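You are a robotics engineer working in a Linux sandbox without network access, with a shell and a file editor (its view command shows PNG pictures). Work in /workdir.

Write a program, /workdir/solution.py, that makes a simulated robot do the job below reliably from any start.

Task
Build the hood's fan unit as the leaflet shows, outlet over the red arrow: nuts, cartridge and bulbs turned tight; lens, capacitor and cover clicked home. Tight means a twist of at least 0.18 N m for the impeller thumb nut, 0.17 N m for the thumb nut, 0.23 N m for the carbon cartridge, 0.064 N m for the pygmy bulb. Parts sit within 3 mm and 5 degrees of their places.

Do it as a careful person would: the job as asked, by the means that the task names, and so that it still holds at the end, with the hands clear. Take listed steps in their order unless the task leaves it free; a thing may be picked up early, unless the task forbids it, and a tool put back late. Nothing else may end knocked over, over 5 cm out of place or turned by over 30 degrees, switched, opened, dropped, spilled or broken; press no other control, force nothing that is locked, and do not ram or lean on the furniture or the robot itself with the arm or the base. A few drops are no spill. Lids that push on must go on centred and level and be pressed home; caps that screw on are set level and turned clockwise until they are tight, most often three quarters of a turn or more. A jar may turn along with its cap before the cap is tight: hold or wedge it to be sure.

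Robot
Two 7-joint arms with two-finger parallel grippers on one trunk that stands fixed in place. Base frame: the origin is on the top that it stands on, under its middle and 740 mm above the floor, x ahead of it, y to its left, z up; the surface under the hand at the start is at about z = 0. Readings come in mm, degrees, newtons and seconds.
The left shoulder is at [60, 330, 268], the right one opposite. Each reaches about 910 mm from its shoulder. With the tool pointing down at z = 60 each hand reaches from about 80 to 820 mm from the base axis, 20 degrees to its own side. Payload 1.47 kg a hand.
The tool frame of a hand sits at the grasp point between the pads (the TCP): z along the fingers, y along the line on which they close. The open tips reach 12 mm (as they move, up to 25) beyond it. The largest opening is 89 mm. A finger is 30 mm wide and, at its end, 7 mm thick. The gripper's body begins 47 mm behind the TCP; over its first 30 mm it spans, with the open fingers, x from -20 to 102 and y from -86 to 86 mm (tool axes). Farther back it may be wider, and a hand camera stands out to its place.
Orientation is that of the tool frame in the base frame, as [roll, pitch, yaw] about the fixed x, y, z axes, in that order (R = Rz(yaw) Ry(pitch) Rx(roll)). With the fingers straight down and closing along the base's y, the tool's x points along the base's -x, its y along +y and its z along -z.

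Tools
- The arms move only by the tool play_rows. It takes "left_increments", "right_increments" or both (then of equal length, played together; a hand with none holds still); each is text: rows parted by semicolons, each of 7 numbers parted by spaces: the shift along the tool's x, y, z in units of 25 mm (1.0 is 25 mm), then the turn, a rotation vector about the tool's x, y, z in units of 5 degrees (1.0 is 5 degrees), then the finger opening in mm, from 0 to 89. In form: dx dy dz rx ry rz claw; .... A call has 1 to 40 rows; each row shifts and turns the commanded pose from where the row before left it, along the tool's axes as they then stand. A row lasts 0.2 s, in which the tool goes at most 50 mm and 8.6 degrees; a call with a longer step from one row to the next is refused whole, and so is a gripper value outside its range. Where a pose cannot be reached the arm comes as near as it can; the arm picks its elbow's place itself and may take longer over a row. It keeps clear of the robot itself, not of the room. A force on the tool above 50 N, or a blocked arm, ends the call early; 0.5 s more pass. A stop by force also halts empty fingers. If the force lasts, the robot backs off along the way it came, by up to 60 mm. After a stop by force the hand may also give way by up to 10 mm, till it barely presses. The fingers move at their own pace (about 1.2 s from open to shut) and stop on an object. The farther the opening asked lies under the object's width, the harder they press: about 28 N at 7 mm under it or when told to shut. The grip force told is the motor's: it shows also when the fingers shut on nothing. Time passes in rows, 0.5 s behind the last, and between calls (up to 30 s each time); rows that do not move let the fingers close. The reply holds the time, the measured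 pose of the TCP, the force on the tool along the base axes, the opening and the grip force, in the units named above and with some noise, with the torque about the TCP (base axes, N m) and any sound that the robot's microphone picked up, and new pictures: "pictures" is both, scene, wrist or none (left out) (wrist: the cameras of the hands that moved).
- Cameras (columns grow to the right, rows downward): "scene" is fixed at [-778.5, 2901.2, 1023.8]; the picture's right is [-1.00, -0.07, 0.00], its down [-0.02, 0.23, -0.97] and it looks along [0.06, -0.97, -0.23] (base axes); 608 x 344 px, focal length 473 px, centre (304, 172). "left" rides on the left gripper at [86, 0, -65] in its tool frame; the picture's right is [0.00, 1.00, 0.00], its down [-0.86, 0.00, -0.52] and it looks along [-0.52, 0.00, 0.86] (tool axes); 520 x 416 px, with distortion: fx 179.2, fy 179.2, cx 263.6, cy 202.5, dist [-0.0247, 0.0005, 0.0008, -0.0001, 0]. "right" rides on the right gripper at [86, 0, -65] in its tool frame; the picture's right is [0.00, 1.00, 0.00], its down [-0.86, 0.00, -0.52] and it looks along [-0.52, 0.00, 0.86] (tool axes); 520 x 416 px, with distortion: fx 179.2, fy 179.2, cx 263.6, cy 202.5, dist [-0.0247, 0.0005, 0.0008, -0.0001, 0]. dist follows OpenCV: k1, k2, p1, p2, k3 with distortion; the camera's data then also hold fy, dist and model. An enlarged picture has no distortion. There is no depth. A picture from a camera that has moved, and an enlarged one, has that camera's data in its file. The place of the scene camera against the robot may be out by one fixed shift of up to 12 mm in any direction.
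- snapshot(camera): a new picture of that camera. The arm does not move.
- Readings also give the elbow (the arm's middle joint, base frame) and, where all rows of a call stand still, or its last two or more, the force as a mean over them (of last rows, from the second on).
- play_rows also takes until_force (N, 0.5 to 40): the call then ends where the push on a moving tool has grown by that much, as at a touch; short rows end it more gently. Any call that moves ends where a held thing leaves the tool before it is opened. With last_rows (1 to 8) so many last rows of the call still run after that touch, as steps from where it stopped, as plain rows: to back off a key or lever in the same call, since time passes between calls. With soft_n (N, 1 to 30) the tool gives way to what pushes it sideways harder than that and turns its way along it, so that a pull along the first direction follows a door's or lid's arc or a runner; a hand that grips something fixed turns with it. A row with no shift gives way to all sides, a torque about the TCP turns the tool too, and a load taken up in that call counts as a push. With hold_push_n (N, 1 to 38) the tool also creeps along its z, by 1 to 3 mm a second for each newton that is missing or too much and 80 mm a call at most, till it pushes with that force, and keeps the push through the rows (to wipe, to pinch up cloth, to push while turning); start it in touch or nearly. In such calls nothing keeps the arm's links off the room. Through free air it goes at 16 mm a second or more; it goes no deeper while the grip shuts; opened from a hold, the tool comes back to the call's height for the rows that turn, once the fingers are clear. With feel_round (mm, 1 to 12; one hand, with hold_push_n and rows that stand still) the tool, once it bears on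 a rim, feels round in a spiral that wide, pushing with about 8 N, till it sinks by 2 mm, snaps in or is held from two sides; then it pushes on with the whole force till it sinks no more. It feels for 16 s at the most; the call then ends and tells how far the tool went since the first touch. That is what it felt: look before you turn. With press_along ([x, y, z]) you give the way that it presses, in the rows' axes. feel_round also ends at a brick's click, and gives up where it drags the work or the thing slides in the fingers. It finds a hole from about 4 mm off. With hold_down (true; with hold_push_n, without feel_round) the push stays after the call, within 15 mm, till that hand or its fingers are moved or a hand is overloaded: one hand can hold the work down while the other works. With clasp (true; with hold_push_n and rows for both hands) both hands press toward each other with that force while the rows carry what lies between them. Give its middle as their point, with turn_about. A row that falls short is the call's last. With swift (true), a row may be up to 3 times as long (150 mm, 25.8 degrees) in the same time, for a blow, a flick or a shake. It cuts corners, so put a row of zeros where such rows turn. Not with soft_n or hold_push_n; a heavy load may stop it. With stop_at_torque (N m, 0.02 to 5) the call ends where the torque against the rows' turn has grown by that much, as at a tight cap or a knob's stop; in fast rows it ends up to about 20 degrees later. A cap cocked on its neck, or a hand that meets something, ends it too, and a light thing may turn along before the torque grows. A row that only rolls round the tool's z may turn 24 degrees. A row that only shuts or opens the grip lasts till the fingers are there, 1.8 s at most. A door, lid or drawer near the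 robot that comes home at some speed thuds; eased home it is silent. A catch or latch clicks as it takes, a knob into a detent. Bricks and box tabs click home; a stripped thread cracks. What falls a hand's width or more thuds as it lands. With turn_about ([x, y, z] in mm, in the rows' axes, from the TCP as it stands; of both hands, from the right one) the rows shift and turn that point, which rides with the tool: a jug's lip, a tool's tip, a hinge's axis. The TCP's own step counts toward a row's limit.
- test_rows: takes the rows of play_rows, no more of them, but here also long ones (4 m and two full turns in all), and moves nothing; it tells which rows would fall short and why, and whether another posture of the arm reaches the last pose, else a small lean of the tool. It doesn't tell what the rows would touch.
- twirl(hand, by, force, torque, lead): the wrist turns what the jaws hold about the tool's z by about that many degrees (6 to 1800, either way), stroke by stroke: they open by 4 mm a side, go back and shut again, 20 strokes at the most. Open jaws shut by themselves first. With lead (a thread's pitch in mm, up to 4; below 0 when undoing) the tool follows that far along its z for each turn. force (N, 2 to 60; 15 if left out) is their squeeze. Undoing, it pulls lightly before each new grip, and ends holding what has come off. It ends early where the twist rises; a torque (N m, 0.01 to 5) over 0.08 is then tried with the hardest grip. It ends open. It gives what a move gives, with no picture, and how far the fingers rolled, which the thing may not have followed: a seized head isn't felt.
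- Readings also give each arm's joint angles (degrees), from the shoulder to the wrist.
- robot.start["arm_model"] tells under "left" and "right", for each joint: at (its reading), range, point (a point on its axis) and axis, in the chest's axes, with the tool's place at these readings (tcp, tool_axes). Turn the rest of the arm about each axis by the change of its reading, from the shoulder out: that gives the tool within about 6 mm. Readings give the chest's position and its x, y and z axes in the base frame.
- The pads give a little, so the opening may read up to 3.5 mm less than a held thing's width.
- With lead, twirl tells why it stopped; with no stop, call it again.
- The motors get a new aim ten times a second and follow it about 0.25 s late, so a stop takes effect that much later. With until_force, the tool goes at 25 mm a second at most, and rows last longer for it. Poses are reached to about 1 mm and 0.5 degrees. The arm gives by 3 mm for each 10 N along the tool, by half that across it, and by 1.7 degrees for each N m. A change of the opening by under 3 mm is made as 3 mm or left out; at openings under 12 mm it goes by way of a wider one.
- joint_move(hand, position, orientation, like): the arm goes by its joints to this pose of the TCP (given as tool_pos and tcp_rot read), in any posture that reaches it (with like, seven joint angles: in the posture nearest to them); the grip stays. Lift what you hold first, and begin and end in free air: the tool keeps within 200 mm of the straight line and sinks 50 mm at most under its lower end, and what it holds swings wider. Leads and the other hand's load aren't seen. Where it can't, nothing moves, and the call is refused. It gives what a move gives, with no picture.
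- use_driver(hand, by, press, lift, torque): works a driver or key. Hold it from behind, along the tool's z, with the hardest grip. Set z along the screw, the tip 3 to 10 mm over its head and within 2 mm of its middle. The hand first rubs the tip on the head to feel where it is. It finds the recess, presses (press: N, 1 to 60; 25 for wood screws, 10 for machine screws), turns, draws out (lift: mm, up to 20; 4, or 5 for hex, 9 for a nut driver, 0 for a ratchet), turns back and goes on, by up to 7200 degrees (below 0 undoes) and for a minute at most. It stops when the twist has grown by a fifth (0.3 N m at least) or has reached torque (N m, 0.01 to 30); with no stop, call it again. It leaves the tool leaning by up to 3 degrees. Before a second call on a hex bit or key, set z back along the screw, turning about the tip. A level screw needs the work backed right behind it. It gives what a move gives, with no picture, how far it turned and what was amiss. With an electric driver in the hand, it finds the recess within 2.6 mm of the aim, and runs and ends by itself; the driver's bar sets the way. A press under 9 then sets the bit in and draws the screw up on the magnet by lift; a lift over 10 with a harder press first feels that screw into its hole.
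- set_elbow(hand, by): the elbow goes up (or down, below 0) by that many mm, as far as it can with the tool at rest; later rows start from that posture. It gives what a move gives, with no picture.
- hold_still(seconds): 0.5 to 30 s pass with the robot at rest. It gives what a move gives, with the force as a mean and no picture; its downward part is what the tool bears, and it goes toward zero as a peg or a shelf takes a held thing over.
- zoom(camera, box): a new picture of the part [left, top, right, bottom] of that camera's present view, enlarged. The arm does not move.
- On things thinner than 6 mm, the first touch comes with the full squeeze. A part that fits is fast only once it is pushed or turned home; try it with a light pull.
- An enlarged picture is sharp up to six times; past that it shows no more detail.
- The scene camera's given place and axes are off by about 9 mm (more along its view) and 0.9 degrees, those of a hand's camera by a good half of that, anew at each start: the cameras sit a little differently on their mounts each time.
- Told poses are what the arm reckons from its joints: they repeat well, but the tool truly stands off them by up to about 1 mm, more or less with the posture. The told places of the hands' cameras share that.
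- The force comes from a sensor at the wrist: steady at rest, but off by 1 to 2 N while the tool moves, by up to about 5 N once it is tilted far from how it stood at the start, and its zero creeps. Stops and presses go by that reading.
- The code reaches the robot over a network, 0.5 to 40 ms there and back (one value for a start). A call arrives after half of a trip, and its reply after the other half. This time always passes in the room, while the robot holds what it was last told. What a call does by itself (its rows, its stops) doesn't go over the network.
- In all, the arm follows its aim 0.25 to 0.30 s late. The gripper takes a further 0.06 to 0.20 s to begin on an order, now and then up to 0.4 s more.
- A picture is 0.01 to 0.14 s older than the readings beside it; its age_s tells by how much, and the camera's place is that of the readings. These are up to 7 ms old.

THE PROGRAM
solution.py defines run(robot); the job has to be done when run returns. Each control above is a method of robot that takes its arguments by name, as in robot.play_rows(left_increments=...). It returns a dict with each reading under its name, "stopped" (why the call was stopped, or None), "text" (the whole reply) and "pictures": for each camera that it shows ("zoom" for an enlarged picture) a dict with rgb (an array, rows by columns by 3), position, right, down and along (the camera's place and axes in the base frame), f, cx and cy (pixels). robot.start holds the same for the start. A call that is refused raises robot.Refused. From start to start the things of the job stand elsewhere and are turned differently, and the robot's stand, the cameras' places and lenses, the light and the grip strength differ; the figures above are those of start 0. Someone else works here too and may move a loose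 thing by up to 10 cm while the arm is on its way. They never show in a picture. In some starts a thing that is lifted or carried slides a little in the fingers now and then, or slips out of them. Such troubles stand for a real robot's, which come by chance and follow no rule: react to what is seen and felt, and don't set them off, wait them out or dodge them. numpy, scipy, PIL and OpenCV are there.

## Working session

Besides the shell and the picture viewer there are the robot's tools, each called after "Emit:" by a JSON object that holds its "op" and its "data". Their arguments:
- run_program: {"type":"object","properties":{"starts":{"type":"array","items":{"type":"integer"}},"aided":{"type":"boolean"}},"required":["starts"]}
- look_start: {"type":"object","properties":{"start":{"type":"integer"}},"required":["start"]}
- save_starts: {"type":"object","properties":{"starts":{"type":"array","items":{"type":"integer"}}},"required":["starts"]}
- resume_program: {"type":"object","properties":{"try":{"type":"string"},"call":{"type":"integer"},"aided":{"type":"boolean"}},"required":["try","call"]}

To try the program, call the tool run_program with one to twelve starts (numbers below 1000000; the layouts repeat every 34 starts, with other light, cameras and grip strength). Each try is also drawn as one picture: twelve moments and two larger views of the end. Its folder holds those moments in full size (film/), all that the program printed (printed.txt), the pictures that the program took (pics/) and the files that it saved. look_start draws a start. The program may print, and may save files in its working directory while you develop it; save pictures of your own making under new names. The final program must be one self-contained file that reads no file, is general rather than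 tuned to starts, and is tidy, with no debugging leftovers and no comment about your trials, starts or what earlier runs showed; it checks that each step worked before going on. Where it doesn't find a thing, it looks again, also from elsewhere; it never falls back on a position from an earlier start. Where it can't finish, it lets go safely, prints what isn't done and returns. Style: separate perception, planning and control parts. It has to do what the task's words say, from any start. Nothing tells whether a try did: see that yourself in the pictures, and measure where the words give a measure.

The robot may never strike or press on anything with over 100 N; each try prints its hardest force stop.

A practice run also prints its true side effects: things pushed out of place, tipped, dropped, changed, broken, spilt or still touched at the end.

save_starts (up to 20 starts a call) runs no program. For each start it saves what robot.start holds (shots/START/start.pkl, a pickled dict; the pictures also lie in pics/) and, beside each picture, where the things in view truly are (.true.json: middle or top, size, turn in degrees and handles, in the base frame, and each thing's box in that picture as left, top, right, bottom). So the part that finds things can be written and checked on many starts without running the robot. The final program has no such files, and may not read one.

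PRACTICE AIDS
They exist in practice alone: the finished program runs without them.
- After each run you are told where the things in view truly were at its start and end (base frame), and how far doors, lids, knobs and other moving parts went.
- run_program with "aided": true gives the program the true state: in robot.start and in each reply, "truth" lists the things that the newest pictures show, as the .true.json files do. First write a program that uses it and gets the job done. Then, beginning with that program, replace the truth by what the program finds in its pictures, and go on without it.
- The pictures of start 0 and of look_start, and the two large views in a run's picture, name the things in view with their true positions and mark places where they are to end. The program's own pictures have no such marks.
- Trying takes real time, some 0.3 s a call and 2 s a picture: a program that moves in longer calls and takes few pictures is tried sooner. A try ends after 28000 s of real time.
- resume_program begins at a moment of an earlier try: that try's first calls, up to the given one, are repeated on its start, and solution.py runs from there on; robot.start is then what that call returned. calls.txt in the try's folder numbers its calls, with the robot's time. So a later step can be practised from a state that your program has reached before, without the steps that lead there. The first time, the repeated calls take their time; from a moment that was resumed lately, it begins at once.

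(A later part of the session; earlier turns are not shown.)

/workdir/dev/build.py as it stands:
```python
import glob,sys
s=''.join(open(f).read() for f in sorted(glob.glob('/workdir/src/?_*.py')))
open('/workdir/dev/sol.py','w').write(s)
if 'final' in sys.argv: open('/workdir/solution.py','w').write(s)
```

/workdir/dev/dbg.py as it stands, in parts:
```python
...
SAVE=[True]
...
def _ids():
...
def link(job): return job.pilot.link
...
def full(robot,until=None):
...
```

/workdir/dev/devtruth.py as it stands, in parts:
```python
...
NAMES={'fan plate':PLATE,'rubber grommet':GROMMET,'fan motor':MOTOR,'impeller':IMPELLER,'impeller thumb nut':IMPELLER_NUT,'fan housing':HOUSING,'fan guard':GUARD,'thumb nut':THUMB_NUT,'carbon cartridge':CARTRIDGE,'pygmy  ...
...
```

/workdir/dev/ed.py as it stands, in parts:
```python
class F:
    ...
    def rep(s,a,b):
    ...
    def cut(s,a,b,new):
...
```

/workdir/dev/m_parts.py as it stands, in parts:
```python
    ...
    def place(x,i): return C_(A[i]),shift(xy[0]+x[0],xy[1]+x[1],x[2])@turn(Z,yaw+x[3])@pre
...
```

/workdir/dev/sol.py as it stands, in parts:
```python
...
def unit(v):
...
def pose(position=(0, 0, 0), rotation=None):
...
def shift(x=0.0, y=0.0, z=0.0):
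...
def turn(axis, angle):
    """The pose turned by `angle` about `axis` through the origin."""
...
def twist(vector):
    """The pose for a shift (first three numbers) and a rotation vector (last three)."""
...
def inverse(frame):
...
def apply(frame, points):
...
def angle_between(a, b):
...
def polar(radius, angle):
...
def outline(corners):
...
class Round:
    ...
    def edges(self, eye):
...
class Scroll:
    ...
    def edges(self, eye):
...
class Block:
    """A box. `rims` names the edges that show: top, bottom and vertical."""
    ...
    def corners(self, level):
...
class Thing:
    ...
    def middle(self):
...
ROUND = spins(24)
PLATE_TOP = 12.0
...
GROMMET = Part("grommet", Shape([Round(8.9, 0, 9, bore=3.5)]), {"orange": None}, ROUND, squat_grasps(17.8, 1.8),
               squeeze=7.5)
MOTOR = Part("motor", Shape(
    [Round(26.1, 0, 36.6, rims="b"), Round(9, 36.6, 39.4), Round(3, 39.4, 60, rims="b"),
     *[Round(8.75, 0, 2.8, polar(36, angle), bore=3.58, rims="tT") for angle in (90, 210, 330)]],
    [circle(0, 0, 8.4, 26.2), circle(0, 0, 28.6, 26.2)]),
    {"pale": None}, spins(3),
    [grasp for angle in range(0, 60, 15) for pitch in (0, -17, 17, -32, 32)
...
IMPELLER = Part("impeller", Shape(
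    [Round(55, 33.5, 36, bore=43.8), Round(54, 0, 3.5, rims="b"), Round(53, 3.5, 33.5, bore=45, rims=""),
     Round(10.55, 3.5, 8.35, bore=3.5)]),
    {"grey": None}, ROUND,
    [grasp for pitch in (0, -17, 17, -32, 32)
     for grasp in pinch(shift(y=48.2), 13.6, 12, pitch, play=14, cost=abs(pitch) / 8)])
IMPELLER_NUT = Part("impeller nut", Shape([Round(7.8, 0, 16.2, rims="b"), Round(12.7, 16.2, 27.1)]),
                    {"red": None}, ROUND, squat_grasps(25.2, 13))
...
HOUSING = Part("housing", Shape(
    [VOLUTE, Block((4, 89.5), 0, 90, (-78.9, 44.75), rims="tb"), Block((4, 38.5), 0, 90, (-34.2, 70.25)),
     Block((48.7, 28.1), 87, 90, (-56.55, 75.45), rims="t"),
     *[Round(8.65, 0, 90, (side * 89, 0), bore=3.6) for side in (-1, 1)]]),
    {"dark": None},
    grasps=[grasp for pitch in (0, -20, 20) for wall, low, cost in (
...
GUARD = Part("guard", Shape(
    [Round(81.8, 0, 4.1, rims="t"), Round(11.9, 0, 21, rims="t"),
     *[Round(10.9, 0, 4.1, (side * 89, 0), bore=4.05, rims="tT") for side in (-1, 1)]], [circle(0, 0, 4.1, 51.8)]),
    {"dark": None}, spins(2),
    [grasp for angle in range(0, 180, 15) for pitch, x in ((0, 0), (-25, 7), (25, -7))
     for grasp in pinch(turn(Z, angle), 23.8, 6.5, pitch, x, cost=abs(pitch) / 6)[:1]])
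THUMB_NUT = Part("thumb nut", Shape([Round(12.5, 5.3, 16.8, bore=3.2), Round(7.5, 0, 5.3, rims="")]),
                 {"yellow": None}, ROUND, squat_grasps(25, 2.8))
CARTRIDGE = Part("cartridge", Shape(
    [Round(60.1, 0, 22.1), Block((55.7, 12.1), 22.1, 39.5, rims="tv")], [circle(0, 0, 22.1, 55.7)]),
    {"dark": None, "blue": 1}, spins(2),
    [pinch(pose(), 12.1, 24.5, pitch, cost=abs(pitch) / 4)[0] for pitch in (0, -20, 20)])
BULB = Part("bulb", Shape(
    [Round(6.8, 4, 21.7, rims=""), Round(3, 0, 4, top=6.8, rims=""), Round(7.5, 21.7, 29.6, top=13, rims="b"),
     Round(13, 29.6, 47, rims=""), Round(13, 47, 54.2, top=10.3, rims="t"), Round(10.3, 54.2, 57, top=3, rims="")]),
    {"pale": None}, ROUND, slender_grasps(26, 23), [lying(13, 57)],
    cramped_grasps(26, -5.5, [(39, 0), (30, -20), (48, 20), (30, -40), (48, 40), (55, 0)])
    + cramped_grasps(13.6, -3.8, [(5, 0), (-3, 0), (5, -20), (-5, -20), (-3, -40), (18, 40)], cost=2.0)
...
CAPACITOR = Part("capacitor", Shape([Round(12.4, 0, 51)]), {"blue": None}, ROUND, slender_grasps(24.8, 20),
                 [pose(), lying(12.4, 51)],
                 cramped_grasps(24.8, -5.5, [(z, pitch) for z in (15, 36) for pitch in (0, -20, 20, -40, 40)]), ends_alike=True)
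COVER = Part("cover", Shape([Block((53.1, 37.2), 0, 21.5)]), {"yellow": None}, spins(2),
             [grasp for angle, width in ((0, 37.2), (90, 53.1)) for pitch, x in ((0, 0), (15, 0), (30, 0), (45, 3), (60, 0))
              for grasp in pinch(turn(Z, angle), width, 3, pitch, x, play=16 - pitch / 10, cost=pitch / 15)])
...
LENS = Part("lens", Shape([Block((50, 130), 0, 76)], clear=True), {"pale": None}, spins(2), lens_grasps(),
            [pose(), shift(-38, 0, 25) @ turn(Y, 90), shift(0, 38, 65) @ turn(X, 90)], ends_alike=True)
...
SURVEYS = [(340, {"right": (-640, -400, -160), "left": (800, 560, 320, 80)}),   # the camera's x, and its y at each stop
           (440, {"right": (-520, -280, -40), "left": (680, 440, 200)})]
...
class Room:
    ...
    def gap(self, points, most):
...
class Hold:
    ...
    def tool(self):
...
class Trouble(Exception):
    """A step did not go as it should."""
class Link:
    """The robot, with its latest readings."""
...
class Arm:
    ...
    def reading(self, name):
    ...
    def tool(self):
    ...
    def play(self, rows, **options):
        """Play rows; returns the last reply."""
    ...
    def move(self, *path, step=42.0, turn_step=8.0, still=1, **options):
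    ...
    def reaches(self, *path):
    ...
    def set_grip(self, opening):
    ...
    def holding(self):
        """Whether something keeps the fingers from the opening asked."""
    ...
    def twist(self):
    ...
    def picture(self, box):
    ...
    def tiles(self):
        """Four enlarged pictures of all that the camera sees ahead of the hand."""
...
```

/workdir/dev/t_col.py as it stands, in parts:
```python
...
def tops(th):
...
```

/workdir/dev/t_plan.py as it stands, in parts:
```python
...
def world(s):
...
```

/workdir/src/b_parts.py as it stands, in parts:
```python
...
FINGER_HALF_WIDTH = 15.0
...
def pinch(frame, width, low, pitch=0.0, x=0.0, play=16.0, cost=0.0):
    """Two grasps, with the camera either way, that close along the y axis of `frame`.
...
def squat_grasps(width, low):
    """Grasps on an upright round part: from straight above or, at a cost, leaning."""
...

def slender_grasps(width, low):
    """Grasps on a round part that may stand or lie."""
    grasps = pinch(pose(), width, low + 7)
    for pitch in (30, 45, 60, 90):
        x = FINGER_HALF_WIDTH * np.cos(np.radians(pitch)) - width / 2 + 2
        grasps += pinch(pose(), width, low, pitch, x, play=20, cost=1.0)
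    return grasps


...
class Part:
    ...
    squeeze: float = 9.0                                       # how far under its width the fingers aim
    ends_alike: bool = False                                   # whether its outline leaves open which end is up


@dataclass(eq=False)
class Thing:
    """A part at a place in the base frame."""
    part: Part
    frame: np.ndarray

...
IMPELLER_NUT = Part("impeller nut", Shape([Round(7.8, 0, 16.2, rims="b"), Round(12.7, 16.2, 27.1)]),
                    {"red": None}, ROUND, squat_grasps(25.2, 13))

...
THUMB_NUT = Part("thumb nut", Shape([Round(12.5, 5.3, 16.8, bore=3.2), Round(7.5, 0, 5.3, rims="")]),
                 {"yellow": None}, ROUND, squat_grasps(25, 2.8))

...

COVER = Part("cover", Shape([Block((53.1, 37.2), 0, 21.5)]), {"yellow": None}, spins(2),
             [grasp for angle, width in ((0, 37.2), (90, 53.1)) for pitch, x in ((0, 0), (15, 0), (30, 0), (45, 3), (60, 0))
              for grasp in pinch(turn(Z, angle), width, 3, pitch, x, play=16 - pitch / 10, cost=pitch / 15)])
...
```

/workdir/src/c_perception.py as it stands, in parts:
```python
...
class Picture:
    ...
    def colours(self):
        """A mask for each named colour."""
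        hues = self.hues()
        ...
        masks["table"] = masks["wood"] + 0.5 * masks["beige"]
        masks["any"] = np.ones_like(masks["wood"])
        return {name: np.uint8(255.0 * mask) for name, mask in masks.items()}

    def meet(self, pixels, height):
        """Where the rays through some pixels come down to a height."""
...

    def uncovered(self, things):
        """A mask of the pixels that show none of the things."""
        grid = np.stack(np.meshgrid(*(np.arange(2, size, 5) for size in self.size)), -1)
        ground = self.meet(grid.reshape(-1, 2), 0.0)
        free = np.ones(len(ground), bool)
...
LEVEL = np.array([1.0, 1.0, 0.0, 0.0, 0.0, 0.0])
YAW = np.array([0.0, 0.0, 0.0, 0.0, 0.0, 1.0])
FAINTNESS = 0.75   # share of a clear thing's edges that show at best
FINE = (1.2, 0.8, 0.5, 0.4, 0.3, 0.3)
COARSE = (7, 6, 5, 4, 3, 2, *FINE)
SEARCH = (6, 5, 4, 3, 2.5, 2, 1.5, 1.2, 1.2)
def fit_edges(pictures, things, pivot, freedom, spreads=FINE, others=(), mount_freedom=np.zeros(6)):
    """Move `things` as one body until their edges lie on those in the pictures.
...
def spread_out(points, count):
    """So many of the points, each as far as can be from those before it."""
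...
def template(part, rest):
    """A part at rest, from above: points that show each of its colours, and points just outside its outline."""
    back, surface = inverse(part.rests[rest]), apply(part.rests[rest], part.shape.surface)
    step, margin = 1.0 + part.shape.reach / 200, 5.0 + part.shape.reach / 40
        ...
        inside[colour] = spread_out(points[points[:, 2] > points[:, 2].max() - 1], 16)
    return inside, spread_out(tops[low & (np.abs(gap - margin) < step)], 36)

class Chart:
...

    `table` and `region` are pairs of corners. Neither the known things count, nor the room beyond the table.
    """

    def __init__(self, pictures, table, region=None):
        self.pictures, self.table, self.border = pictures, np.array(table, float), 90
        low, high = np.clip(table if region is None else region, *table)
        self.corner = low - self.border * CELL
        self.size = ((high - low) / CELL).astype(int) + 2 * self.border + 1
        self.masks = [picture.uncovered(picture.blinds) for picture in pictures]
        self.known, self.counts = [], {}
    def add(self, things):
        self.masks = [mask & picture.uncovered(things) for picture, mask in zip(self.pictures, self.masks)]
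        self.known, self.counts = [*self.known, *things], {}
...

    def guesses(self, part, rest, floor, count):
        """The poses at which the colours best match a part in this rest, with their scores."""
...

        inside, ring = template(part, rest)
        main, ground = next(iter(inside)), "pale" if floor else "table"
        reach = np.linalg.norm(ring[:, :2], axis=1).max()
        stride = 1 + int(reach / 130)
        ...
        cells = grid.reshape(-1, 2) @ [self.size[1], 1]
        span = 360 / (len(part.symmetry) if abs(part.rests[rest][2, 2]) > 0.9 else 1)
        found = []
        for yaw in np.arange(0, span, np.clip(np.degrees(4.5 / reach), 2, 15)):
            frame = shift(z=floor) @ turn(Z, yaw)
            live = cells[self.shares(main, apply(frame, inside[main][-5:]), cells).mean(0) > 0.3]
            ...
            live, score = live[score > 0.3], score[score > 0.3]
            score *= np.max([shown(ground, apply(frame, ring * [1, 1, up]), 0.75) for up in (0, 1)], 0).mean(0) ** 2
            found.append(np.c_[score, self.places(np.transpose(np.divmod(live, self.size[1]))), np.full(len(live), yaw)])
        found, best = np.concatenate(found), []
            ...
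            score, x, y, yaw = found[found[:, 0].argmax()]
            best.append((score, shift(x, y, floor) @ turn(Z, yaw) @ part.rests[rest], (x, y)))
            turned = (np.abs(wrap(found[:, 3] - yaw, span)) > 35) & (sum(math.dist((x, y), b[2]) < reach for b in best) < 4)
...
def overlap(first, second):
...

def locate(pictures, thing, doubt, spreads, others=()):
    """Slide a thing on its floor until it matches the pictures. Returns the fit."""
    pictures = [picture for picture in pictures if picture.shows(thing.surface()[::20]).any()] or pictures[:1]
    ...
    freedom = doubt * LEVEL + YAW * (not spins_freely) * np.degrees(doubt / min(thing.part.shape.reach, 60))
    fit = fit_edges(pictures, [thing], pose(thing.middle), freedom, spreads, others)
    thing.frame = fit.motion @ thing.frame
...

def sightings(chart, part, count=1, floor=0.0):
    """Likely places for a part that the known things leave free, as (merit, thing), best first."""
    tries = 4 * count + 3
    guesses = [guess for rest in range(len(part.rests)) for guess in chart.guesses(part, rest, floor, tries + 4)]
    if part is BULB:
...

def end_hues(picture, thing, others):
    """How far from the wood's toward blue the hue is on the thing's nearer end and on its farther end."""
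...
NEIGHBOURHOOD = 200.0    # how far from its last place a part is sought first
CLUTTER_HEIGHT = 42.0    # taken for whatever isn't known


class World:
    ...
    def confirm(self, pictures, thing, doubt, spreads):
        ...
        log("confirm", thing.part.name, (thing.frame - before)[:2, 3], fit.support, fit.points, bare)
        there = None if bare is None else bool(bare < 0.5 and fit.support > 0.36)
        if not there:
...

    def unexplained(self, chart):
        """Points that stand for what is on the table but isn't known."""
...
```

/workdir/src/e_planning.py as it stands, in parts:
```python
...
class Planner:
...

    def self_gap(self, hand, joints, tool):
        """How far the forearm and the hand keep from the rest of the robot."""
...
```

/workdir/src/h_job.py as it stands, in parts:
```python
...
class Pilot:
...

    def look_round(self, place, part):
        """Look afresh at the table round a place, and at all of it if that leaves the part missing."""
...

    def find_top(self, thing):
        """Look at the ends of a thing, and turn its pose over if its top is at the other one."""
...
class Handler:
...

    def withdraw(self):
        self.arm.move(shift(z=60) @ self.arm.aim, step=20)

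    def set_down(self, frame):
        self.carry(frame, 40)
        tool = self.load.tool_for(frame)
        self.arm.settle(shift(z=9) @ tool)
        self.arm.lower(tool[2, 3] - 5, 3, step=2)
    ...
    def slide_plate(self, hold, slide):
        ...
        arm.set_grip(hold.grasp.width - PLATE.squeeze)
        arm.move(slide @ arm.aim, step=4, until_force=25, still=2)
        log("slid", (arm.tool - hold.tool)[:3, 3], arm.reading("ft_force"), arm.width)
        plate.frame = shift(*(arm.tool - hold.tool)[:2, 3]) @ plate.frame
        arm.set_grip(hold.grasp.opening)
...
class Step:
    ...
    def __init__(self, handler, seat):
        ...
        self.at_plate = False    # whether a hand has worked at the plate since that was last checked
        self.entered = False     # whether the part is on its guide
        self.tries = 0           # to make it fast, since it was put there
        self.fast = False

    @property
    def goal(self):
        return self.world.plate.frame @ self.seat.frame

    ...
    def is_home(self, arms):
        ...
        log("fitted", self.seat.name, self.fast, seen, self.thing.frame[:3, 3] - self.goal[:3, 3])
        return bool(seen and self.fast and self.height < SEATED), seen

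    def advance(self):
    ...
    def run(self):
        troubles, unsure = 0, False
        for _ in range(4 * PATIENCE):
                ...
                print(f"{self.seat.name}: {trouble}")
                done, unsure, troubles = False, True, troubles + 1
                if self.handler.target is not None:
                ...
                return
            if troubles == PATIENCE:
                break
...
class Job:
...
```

```bash
cd /workdir && cat dev/ed.py && cp -r src /tmp/src_034 && cat > /tmp/e1.py <<'EOF'
import sys; sys.path.insert(0,'/workdir/dev')
from ed import F
with F('src/b_parts.py') as f:
    f.rep('Block((53.1, 37.2), 0, 21.5)','Block((53.9, 37.9), 0, 21.9)')
    f.rep('((0, 37.2), (90, 53.1))','((0, 37.9), (90, 53.9))')
    f.rep('''    ends_alike: bool = False                                   # whether its outline leaves open which end is up
''','''    ends_alike: bool = False                                   # whether its outline leaves open which end is up

    @cached_property
    def spills(self):
        """How it may lie after a fall: at rest, leaning on something, on its side or on its head."""
        tilts = [turn(Y, angle) @ pose(-self.shape.middle) for angle in (25, 50, 90, 180)]
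        return self.rests + [shift(z=-apply(tilt, self.shape.surface)[:, 2].min()) @ tilt for tilt in tilts]
''')
    f.rep('''def slender_grasps(width, low):
    """Grasps on a round part that may stand or lie."""
    grasps = pinch(pose(), width, low + 7)
    for pitch in (30, 45, 60, 90):
        x = FINGER_HALF_WIDTH * np.cos(np.radians(pitch)) - width / 2 + 2
        grasps += pinch(pose(), width, low, pitch, x, play=20, cost=1.0)
    return grasps
''','''def righting_grasps(width, low, pitches, cost):
    """Grasps on a round part that serve both where it stands and where it lies."""
    return [grasp for pitch in pitches for grasp in pinch(
        pose(), width, low, pitch, FINGER_HALF_WIDTH * np.cos(np.radians(pitch)) - width / 2 + 2, play=20, cost=cost)]


def slender_grasps(width, low):
    return pinch(pose(), width, low + 7) + righting_grasps(width, low, (30, 45, 60, 90), 1.0)
''')
    f.rep('''ROUND, squat_grasps(25.2, 13))''','''ROUND, squat_grasps(25.2, 13) + righting_grasps(25.2, 6, (45, 60), 14.0))''')
    f.rep('''ROUND, squat_grasps(25, 2.8))''','''ROUND, squat_grasps(25, 2.8) + righting_grasps(25, 1.2, (50, 65), 14.0))''')
with F('src/c_perception.py') as f:
    f.rep('''        masks["any"] = np.ones_like(masks["wood"])
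''','''        masks["any"] = np.ones_like(masks["wood"])
        slope = np.linalg.norm(np.dstack([cv2.Sobel(self.tones, -1, *order) / 8 for order in ((1, 0), (0, 1))]), axis=2)
        masks["edge"] = cv2.dilate(np.uint8(slope > 0.014), np.ones((5, 5)))
''')
    f.rep('''"""A mask for each named colour."""''','''"""A mask for each named colour, and one of the edges."""''')
    f.rep('''    def uncovered(self, things):
        """A mask of the pixels that show none of the things."""''','''    def uncovered(self, things, height):
        """A mask of the pixels that show nothing of the things above a height."""''')
    f.rep('ground = self.meet(grid.reshape(-1, 2), 0.0)','ground = self.meet(grid.reshape(-1, 2), height)')
    f.rep('''    """A part at rest, from above: points that show each of its colours, and points just outside its outline."""
    back, surface = inverse(part.rests[rest]), apply(part.rests[rest], part.shape.surface)''','''    """A part from above: points that show each of its colours, points on its outline, and points just outside it."""
    back, surface = inverse(part.spills[rest]), apply(part.spills[rest], part.shape.surface)''')
    f.rep('''    return inside, spread_out(tops[low & (np.abs(gap - margin) < step)], 36)''','''    return inside, spread_out(tops[low & (depth == step)], 36), spread_out(tops[low & (np.abs(gap - margin) < step)], 36)''')
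    f.rep('''    `table` and `region` are pairs of corners. Neither the known things count, nor the room beyond the table.
    """

    def __init__(self, pictures, table, region=None):
        self.pictures, self.table, self.border = pictures, np.array(table, float), 90
''','''    `table` and `region` are pairs of corners. Neither the room beyond the table counts, nor the known things
    where they rise above `floor`, the height at which parts are sought.
    """

    def __init__(self, pictures, table, region=None, floor=0.0):
        self.pictures, self.table, self.floor, self.border = pictures, np.array(table, float), floor, 90
''')
    f.rep('[picture.uncovered(picture.blinds) for picture in pictures]','[picture.uncovered(picture.blinds, floor) for picture in pictures]')
    f.rep('''        self.masks = [mask & picture.uncovered(things) for picture, mask in zip(self.pictures, self.masks)]''',
          '''        self.masks = [mask & picture.uncovered(things, self.floor + 3) for picture, mask in zip(self.pictures, self.masks)]''')
    f.rep('def guesses(self, part, rest, floor, count):','def guesses(self, part, rest, count):')
    f.rep('''        inside, ring = template(part, rest)
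        main, ground = next(iter(inside)), "pale" if floor else "table"
        reach = np.linalg.norm(ring[:, :2], axis=1).max()''','''        inside, rim, ring = template(part, rest)
        main, reach = next(iter(inside)), np.linalg.norm(ring[:, :2], axis=1).max()''')
    f.rep('abs(part.rests[rest][2, 2]) > 0.9 else 1)','abs(part.spills[rest][2, 2]) > 0.99 else 1)')
    f.rep('frame = shift(z=floor) @ turn(Z, yaw)','frame = shift(z=self.floor) @ turn(Z, yaw)')
    f.rep('''            score *= np.max([shown(ground, apply(frame, ring * [1, 1, up]), 0.75) for up in (0, 1)], 0).mean(0) ** 2
''','''            if self.floor:
                score *= shown("edge", apply(frame, rim), 0.3).mean(0)
            else:
                score *= np.max([shown("table", apply(frame, ring * [1, 1, up]), 0.75) for up in (0, 1)], 0).mean(0) ** 2
''')
    f.rep('shift(x, y, floor) @ turn(Z, yaw) @ part.rests[rest]','shift(x, y, self.floor) @ turn(Z, yaw) @ part.spills[rest]')
    f.rep('def sightings(chart, part, count=1, floor=0.0):','def sightings(chart, part, count=1):')
    f.rep('chart.guesses(part, rest, floor, tries + 4)','chart.guesses(part, rest, tries + 4)')
    f.rep('''def end_hues(''','''def fallen_pose(pictures, guess, others):
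    """How well the pictures bear out a guess, and the thing as they show it: lying level or, if that suits better, askew."""
    def rated(thing, fit):
        colour = colour_share(pictures, next(iter(thing.part.colours)), thing, others) or 0.0
        return fit.support * fit.points / (fit.points + 20) * min(colour / 0.6, 1), thing

    def freed(frame):
        thing = Thing(guess.part, frame)
        fit = fit_edges(pictures, [thing], pose(thing.middle), [4, 4, 5, 12, 12, 12], (8, *SEARCH, 0.8), others)
        return rated(Thing(guess.part, fit.motion @ frame), fit)

    level = Thing(guess.part, guess.frame)
    best = rated(level, locate(pictures, level, 4, (*SEARCH, 0.8), others))
    ...


def end_hues(''') if False else None
    f.rep('''        there = None if bare is None else bool(bare < 0.5 and fit.support > 0.36)''','''        there = None if bare is None else bool(fit.support > 0.36 + 0.15 * bare)''')
with F('src/h_job.py') as f:
    f.rep('''    def withdraw(self):
        self.arm.move(shift(z=60) @ self.arm.aim, step=20)
''','''    def withdraw(self):
        """Raise the hand, after drawing it a little away from an arm's base if that is in its way."""
        aim = self.arm.aim
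        away = unit(aim[:2, 3] - self.planner.nearest_base(aim[:2, 3]))
        paths = [(shift(*(gap * away)) @ aim, shift(*(gap * away), 60) @ aim) for gap in (0, 3, 12, 30)]
        self.arm.move(*next((path for path in paths if self.arm.reaches(*path)), paths[0]), step=20)
''')
    f.rep('''        arm.move(slide @ arm.aim, step=4, until_force=25, still=2)
        log("slid", (arm.tool - hold.tool)[:3, 3], arm.reading("ft_force"), arm.width)
''','''        for _ in range(2):   # the arm gives under the drag, so it falls short at first
            lag = (slide @ hold.tool - arm.tool)[:2, 3]
            arm.move(shift(*lag, 2) @ arm.aim, step=4, until_force=38, still=2)
            log("slid", (arm.tool - hold.tool)[:3, 3], slide[:2, 3], arm.reading("ft_force"), arm.width)
        arm.move(arm.tool, step=4)
''')
with F('src/e_planning.py') as f:
    f.rep('''    def self_gap(self''','''    def nearest_base(self, place):
        return self.bases.data[self.bases.query(place)[1]]

    def self_gap(self''')
EOF
python /tmp/e1.py && python dev/build.py
```

```text
class F:
    def __init__(s,p): s.p='/workdir/'+p; s.s=open(s.p).read()
    def __enter__(s): return s
    def __exit__(s,t,*a):
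        if t is None: open(s.p,'w').write(s.s)
    def rep(s,a,b):
        assert s.s.count(a)==1,(s.s.count(a),a)
        s.s=s.s.replace(a,b)
    def cut(s,a,b,new):
        assert s.s.count(a)==1,(s.s.count(a),a)
        i=s.s.index(a); j=s.s.index(b,i) if b else len(s.s); s.s=s.s[:i]+new+s.s[j:]
```

```bash
cd /workdir && cat > /tmp/e2.py <<'EOF'
import sys; sys.path.insert(0,'/workdir/dev')
from ed import F
with F('src/c_perception.py') as f:
    f.rep('''def locate(pictures, thing, doubt, spreads, others=()):
    """Slide a thing on its floor until it matches the pictures. Returns the fit."""''','''def locate(pictures, thing, doubt, spreads, others=(), leeway=0.0):
    """Slide a thing on its floor until it matches the pictures; with `leeway`, raise and tilt it too. Returns the fit."""''')
    f.rep('''    fit = fit_edges(pictures, [thing], pose(thing.middle), freedom, spreads, others)''','''    fit = fit_edges(pictures, [thing], pose(thing.middle), freedom + leeway * ASKEW, spreads, others)''')
    f.rep('''YAW = np.array([0.0, 0.0, 0.0, 0.0, 0.0, 1.0])
''','''YAW = np.array([0.0, 0.0, 0.0, 0.0, 0.0, 1.0])
ASKEW = np.array([0.0, 0.0, 1.0, 2.5, 2.5, 0.0])
''')
    f.rep('''def end_hues(''','''def trial(pictures, part, frame, others, leeway):
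    """Fit a part from a first guess. Returns how well its edges and its colour bear that out, and the thing."""
    thing = Thing(part, frame)
    fit = locate(pictures, thing, 5, (7, *SEARCH, 0.8), others, leeway)
    colour = colour_share(pictures, next(iter(part.colours)), thing, others) or 0.0
    return fit.support * fit.points / (fit.points + 20) * min(colour / 0.6, 1) - 0.012 * leeway, thing


def end_hues(''')
    f.rep('''CLUTTER_HEIGHT = 42.0    # taken for whatever isn't known
''','''FALL_REACH = 150.0       # how far from the hand a fallen part is sought
CLUTTER_HEIGHT = 42.0    # taken for whatever isn't known
FLOORS = (0.0, PLATE_TOP, 20.0, 63.8, 102.0, 106.1, 128.9)   # the table, the plate, and the tops of what is built on it
''')
    f.rep('''    def unexplained(self''','''    def find_fallen(self, pictures, place, part):
        """Search round a place for a part that may lie any way up, on the table or on and against other things."""
        others, room, rated = self.things(), self.room(), []
        for floor in FLOORS:
            chart = Chart(pictures, self.table, place[:2] + [[-FALL_REACH], [FALL_REACH]], floor)
            chart.add(others)
            guesses = [guess for rest in range(len(part.spills)) for guess in chart.guesses(part, rest, 4)]
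            things = [Thing(part, frame) for _, frame in sorted(guesses, key=lambda guess: -guess[0])]
            things = [thing for thing in things if room.gap(thing.surface(), 12) < 12][:8]
            rated += [trial(pictures, part, thing.frame, others, leeway) for thing in things for leeway in (0, 5)]
        rated = [(merit, thing) for merit, thing in rated
                 if room.gap(thing.surface(), 6) < 6 and not any(overlap(thing, other) for other in others)]
        merit, thing = max(rated, key=lambda entry: entry[0], default=(0, None))
        if merit > CONVINCING and part.symmetry is not ROUND and thing.frame[2, 2] < 0.999:
            spun = [thing.frame @ turn(Z, angle) for angle in np.arange(0, 360 / len(part.symmetry), 15)]
            merit, thing = max([trial(pictures, part, frame, others, 3) for frame in spun], key=lambda entry: entry[0])
        log("fallen", [(round(float(m), 2), t.middle.round().tolist(), round(float(angle_between(t.frame[:3, 2], Z)))) for m, t in [(merit, thing), *sorted(rated, key=lambda e: -e[0])[:5]] if t])
        if merit > 0.4:
            self.loose.append(thing)

    def unexplained(self''')
with F('src/h_job.py') as f:
    f.cut('''    def look_round(self''','''    def find_top(''','''    def look_round(self, place, part, fallen):
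        """Look afresh at the table round a place, and at all of it if that leaves the part missing."""
        offsets = [(*polar(110, angle), 370) for angle in range(0, 360, 72)]
        pictures = [picture for arm in self.views(place * [1, 1, 0], offsets, 3) for picture in arm.tiles()]
        if fallen:
            self.world.find_fallen(pictures, place, part)
        self.world.review(pictures, place)
        for x, stops in SURVEYS:
            if part in self.world.missing():
                self.world.review(self.survey(x, stops))

''')
    f.rep('''        self.fast = False

    @property
    def goal''','''        self.fast = False
        self.troubles = 0

    @property
    def goal''')
    f.rep('''        return bool(seen and self.fast and self.height < SEATED), seen
''','''        return bool(seen and self.fast and self.height < SEATED * (1 if self.tries < 2 else 1.7)), seen
''')
    f.rep('''        self.entered = False
        self.pilot.look_round((self.thing or self.world.plate).middle, self.seat.part)
''','''        self.entered = False
        if self.troubles > 2 and self.thing in self.world.loose:
            self.world.loose.remove(self.thing)
        fallen = self.thing is not None and self.thing not in self.world.loose
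        self.pilot.look_round((self.thing or self.world.plate).middle, self.seat.part, fallen)
''')
    f.rep('troubles, unsure = 0, False','unsure = False')
    f.rep('done, unsure, troubles = False, True, troubles + 1','done, unsure, self.troubles = False, True, self.troubles + 1')
    f.rep('if troubles == PATIENCE','if self.troubles == PATIENCE')
EOF
python /tmp/e2.py && python dev/build.py && cat > dev/drop.py <<'EOF'
"""practice only: let parts fall on purpose, to exercise the recovery"""
from dbg import *
import dbg, random
CFG={'seats':None,'frac':(0.45,1.0),'cur':None,'done':set()}
_go=sol.Arm.go
def go(self,*path,**k):
    seat=CFG['cur']
    if k.get('step')==35 and len(path)>3 and seat and seat.name not in CFG['done'] and (CFG['seats'] is None or seat.name in CFG['seats']) and CFG['step'].at_plate:
        CFG['done'].add(seat.name)
        rows=self.rows(path,35,8.0); marks=np.cumsum([np.linalg.norm((self.aim[:3,:3]@r[:3])[:2]) for r in rows])*25
        back=CFG['rng'].uniform(*CFG['back'])
        pos=[]; a=self.aim
        for r in rows: a=a@twist(np.r_[r[:3]*25,r[3:]*5]); pos.append(a[:2,3])
        d=np.linalg.norm(np.array(pos)-pos[-1],axis=1)
        n=max(2,int(np.argmax(d<back+60)))
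        grip=self.grip; txt=[]
        rows=(rows+[np.zeros(6)]*3)[:n+5]
        if n>34: self.play(rows[:n-30]); rows=rows[n-30:]; n=30
        for i,r in enumerate(rows): txt.append(' '.join('%.6f'%v for v in (*r,grip if i<n else min(self.width+5,89))))
        self.link.call('play_rows',**{self.hand+'_increments':';'.join(txt)})
        self.aim=self.tool; self.set_grip(grip)
        log('DROPPED',seat.name,self.tool[:3,3],'holding',self.holding())
        raise Trouble('dropped on purpose')
    return _go(self,*path,**k)
sol.Arm.go=go
_init=sol.Step.__init__
def init(self,handler,seat): _init(self,handler,seat); CFG['cur']=seat; CFG['step']=self
sol.Step.__init__=init
_ff=sol.World.find_fallen
def ff(self,pictures,place,part):
    L=CFG['step'].pilot.link; name=[k for k,v in NAMES.items() if v is part][0]
    tr=sorted([t for t in TRUTH.values() if t['name']==name],key=lambda t:math.dist(t['centre'][:2],place[:2]))[:1]
    log('TRUTH',[(t['centre'],t['yaw'],t['tilt'],t['foot_top_z']) for t in tr],'hand',place)
    ids={id(v):k for k,v in dbg._ids().items()}
    class P(pickle.Pickler):
        def persistent_id(self,o): return ids.get(id(o))
    P(open('fall_%d.pkl'%CALLS[0],'wb')).dump((self,pictures,place,part,tr))
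    t0=time.process_time(); S=SAVE[0]; SAVE[0]=False
    _ff(self,pictures,place,part); SAVE[0]=S
    TRUTH.clear()
    log('search took',time.process_time()-t0)
sol.World.find_fallen=ff
TRUTH={}
_call=sol.Link.call
def call(self,tool,**k):
    r=_call(self,tool,**k)
    t=r.get('truth')
    if t and tool=='zoom':
        for x in (t['things'] if isinstance(t,dict) else t): TRUTH[x['name'],*x['centre']]=x
    elif tool=='play_rows' and any(a.holding() for a in CFG['step'].pilot.arms.values()) if CFG.get('step') else False: TRUTH.clear()
    return r
sol.Link.call=call
_jf=sol.Job.fit
def jf(self,seat):
    if CFG.get('skip') and seat.name in CFG['skip']: return
    try: _jf(self,seat)
    except Trouble as e:
        log('SKIPPED',seat.name,e)
        try: self.handler.make_safe()
        except Trouble: pass
sol.Job.fit=jf
def dropping(robot,seats=None,back=(0,170),until=None,skip=(),patience=4):
    CFG.update(seats=seats,back=back,skip=skip,rng=random.Random(int(abs(robot.start['pictures']['left']['f'])*1000)))
    sol.PATIENCE=patience
    full(robot,until)
EOF
cat > solution.py <<'EOF'
import sys
sys.path.insert(0,'/workdir/dev')
from drop import *
def run(robot):
    dropping(robot)
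EOF
timeout 60 python dev/undef.py | grep -v "unused local"; cd dev; timeout 60 python -c "
from drop import *
import time
for p in (GROMMET,THUMB_NUT,GUARD,HOUSING,LENS,CARTRIDGE,BULB,MOTOR,IMPELLER,COVER,CAPACITOR,IMPELLER_NUT):
    for r in range(len(p.spills)):
        t=time.time(); a,b,c=template(p,r); print(p.name,r,{k:len(v) for k,v in a.items()},len(b),len(c),'%.1f'%(time.time()-t),end=' | ')
    print()
"
```

```text
unused globals ['run']
unused methods []
unread attrs []
unread fields []
unknown attrs []
long lines [481, 765, 896, 1391, 1448]
grommet 0 {'orange': 48} 36 36 0.0 | grommet 1 {'orange': 48} 36 36 0.0 | grommet 2 {'orange': 48} 36 36 0.0 | grommet 3 {'orange': 48} 36 36 0.0 | grommet 4 {'orange': 48} 36 36 0.0 | 
thumb nut 0 {'yellow': 48} 36 36 0.0 | thumb nut 1 {'yellow': 48} 36 36 0.0 | thumb nut 2 {'yellow': 48} 36 36 0.0 | thumb nut 3 {'yellow': 48} 36 36 0.0 | thumb nut 4 {'yellow': 48} 36 36 0.0 | 
guard 0 {'dark': 48} 36 36 0.0 | guard 1 {'dark': 48} 36 36 0.1 | guard 2 {'dark': 48} 36 36 0.1 | guard 3 {'dark': 48} 36 36 0.0 | guard 4 {'dark': 48} 36 36 0.0 | 
housing 0 {'dark': 48} 36 36 0.1 | housing 1 {'dark': 48} 36 36 0.2 | housing 2 {'dark': 48} 36 36 0.3 | housing 3 {'dark': 48} 36 36 0.1 | housing 4 {'dark': 48} 36 36 0.1 | 
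lens 0 {'pale': 48} 36 36 0.0 | lens 1 {'pale': 48} 36 36 0.0 | lens 2 {'pale': 48} 36 36 0.0 | lens 3 {'pale': 48} 36 36 0.0 | lens 4 {'pale': 48} 36 36 0.0 | lens 5 {'pale': 48} 36 36 0.0 | lens 6 {'pale': 48} 36 36 0.0 | 
cartridge 0 {'dark': 48, 'blue': 16} 36 36 0.0 | cartridge 1 {'dark': 48, 'blue': 16} 36 36 0.0 | cartridge 2 {'dark': 48, 'blue': 16} 36 36 0.0 | cartridge 3 {'dark': 48, 'blue': 16} 36 36 0.0 | Traceback (most recent call last):
  File "<string>", line 6, in <module>
    t=time.time(); a,b,c=template(p,r); print(p.name,r,{k:len(v) for k,v in a.items()},len(b),len(c),'%.1f'%(time.time()-t),end=' | ')
                         ~~~~~~~~^^^^^
  File "/workdir/dev/sol.py", line 768, in template
    inside[colour] = spread_out(points[points[:, 2] > points[:, 2].max() - 1], 16)
                                                      ~~~~~~~~~~~~~~~~^^
    return umr_maximum(a, axis, None, out, keepdims, initial, where)
ValueError: zero-size array to reduction operation maximum which has no identity
```

```bash
cd /workdir && cat > /tmp/e3.py <<'EOF'
import sys; sys.path.insert(0,'/workdir/dev')
from ed import F
with F('src/c_perception.py') as f:
    f.rep('''        inside[colour] = spread_out(points[points[:, 2] > points[:, 2].max() - 1], 16)''','''        if len(points):
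            inside[colour] = spread_out(points[points[:, 2] > points[:, 2].max() - 1], 16)''')
EOF
python /tmp/e3.py && python dev/build.py; cd dev; timeout 60 python -c "
from drop import *
import time
for p in (CARTRIDGE,BULB,MOTOR,IMPELLER,COVER,CAPACITOR,IMPELLER_NUT):
    for r in range(len(p.spills)):
        t=time.time(); a,b,c=template(p,r); print(p.name,r,{k:len(v) for k,v in a.items()},len(b),len(c),end=' | ')
    print()
"
```

```text
cartridge 0 {'dark': 48, 'blue': 16} 36 36 | cartridge 1 {'dark': 48, 'blue': 16} 36 36 | cartridge 2 {'dark': 48, 'blue': 16} 36 36 | cartridge 3 {'dark': 48, 'blue': 16} 36 36 | cartridge 4 {'dark': 48} 36 36 | 
bulb 0 {'pale': 48} 36 36 | bulb 1 {'pale': 48} 36 36 | bulb 2 {'pale': 48} 36 36 | bulb 3 {'pale': 48} 36 36 | bulb 4 {'pale': 48} 36 36 | 
motor 0 {'pale': 48} 36 36 | motor 1 {'pale': 48} 36 36 | motor 2 {'pale': 48} 36 36 | motor 3 {'pale': 48} 36 36 | motor 4 {'pale': 48} 36 36 | 
impeller 0 {'grey': 48} 36 36 | impeller 1 {'grey': 48} 36 36 | impeller 2 {'grey': 48} 36 36 | impeller 3 {'grey': 48} 36 36 | impeller 4 {'grey': 48} 36 36 | 
cover 0 {'yellow': 48} 36 36 | cover 1 {'yellow': 48} 36 36 | cover 2 {'yellow': 48} 36 36 | cover 3 {'yellow': 48} 36 36 | cover 4 {'yellow': 48} 36 36 | 
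capacitor 0 {'blue': 48} 36 36 | capacitor 1 {'blue': 48} 36 36 | capacitor 2 {'blue': 48} 36 36 | capacitor 3 {'blue': 48} 36 36 | capacitor 4 {'blue': 48} 36 36 | capacitor 5 {'blue': 48} 36 36 | 
impeller nut 0 {'red': 48} 36 36 | impeller nut 1 {'red': 48} 36 36 | impeller nut 2 {'red': 48} 36 36 | impeller nut 3 {'red': 48} 36 36 | impeller nut 4 {'red': 48} 36 36 | 
```

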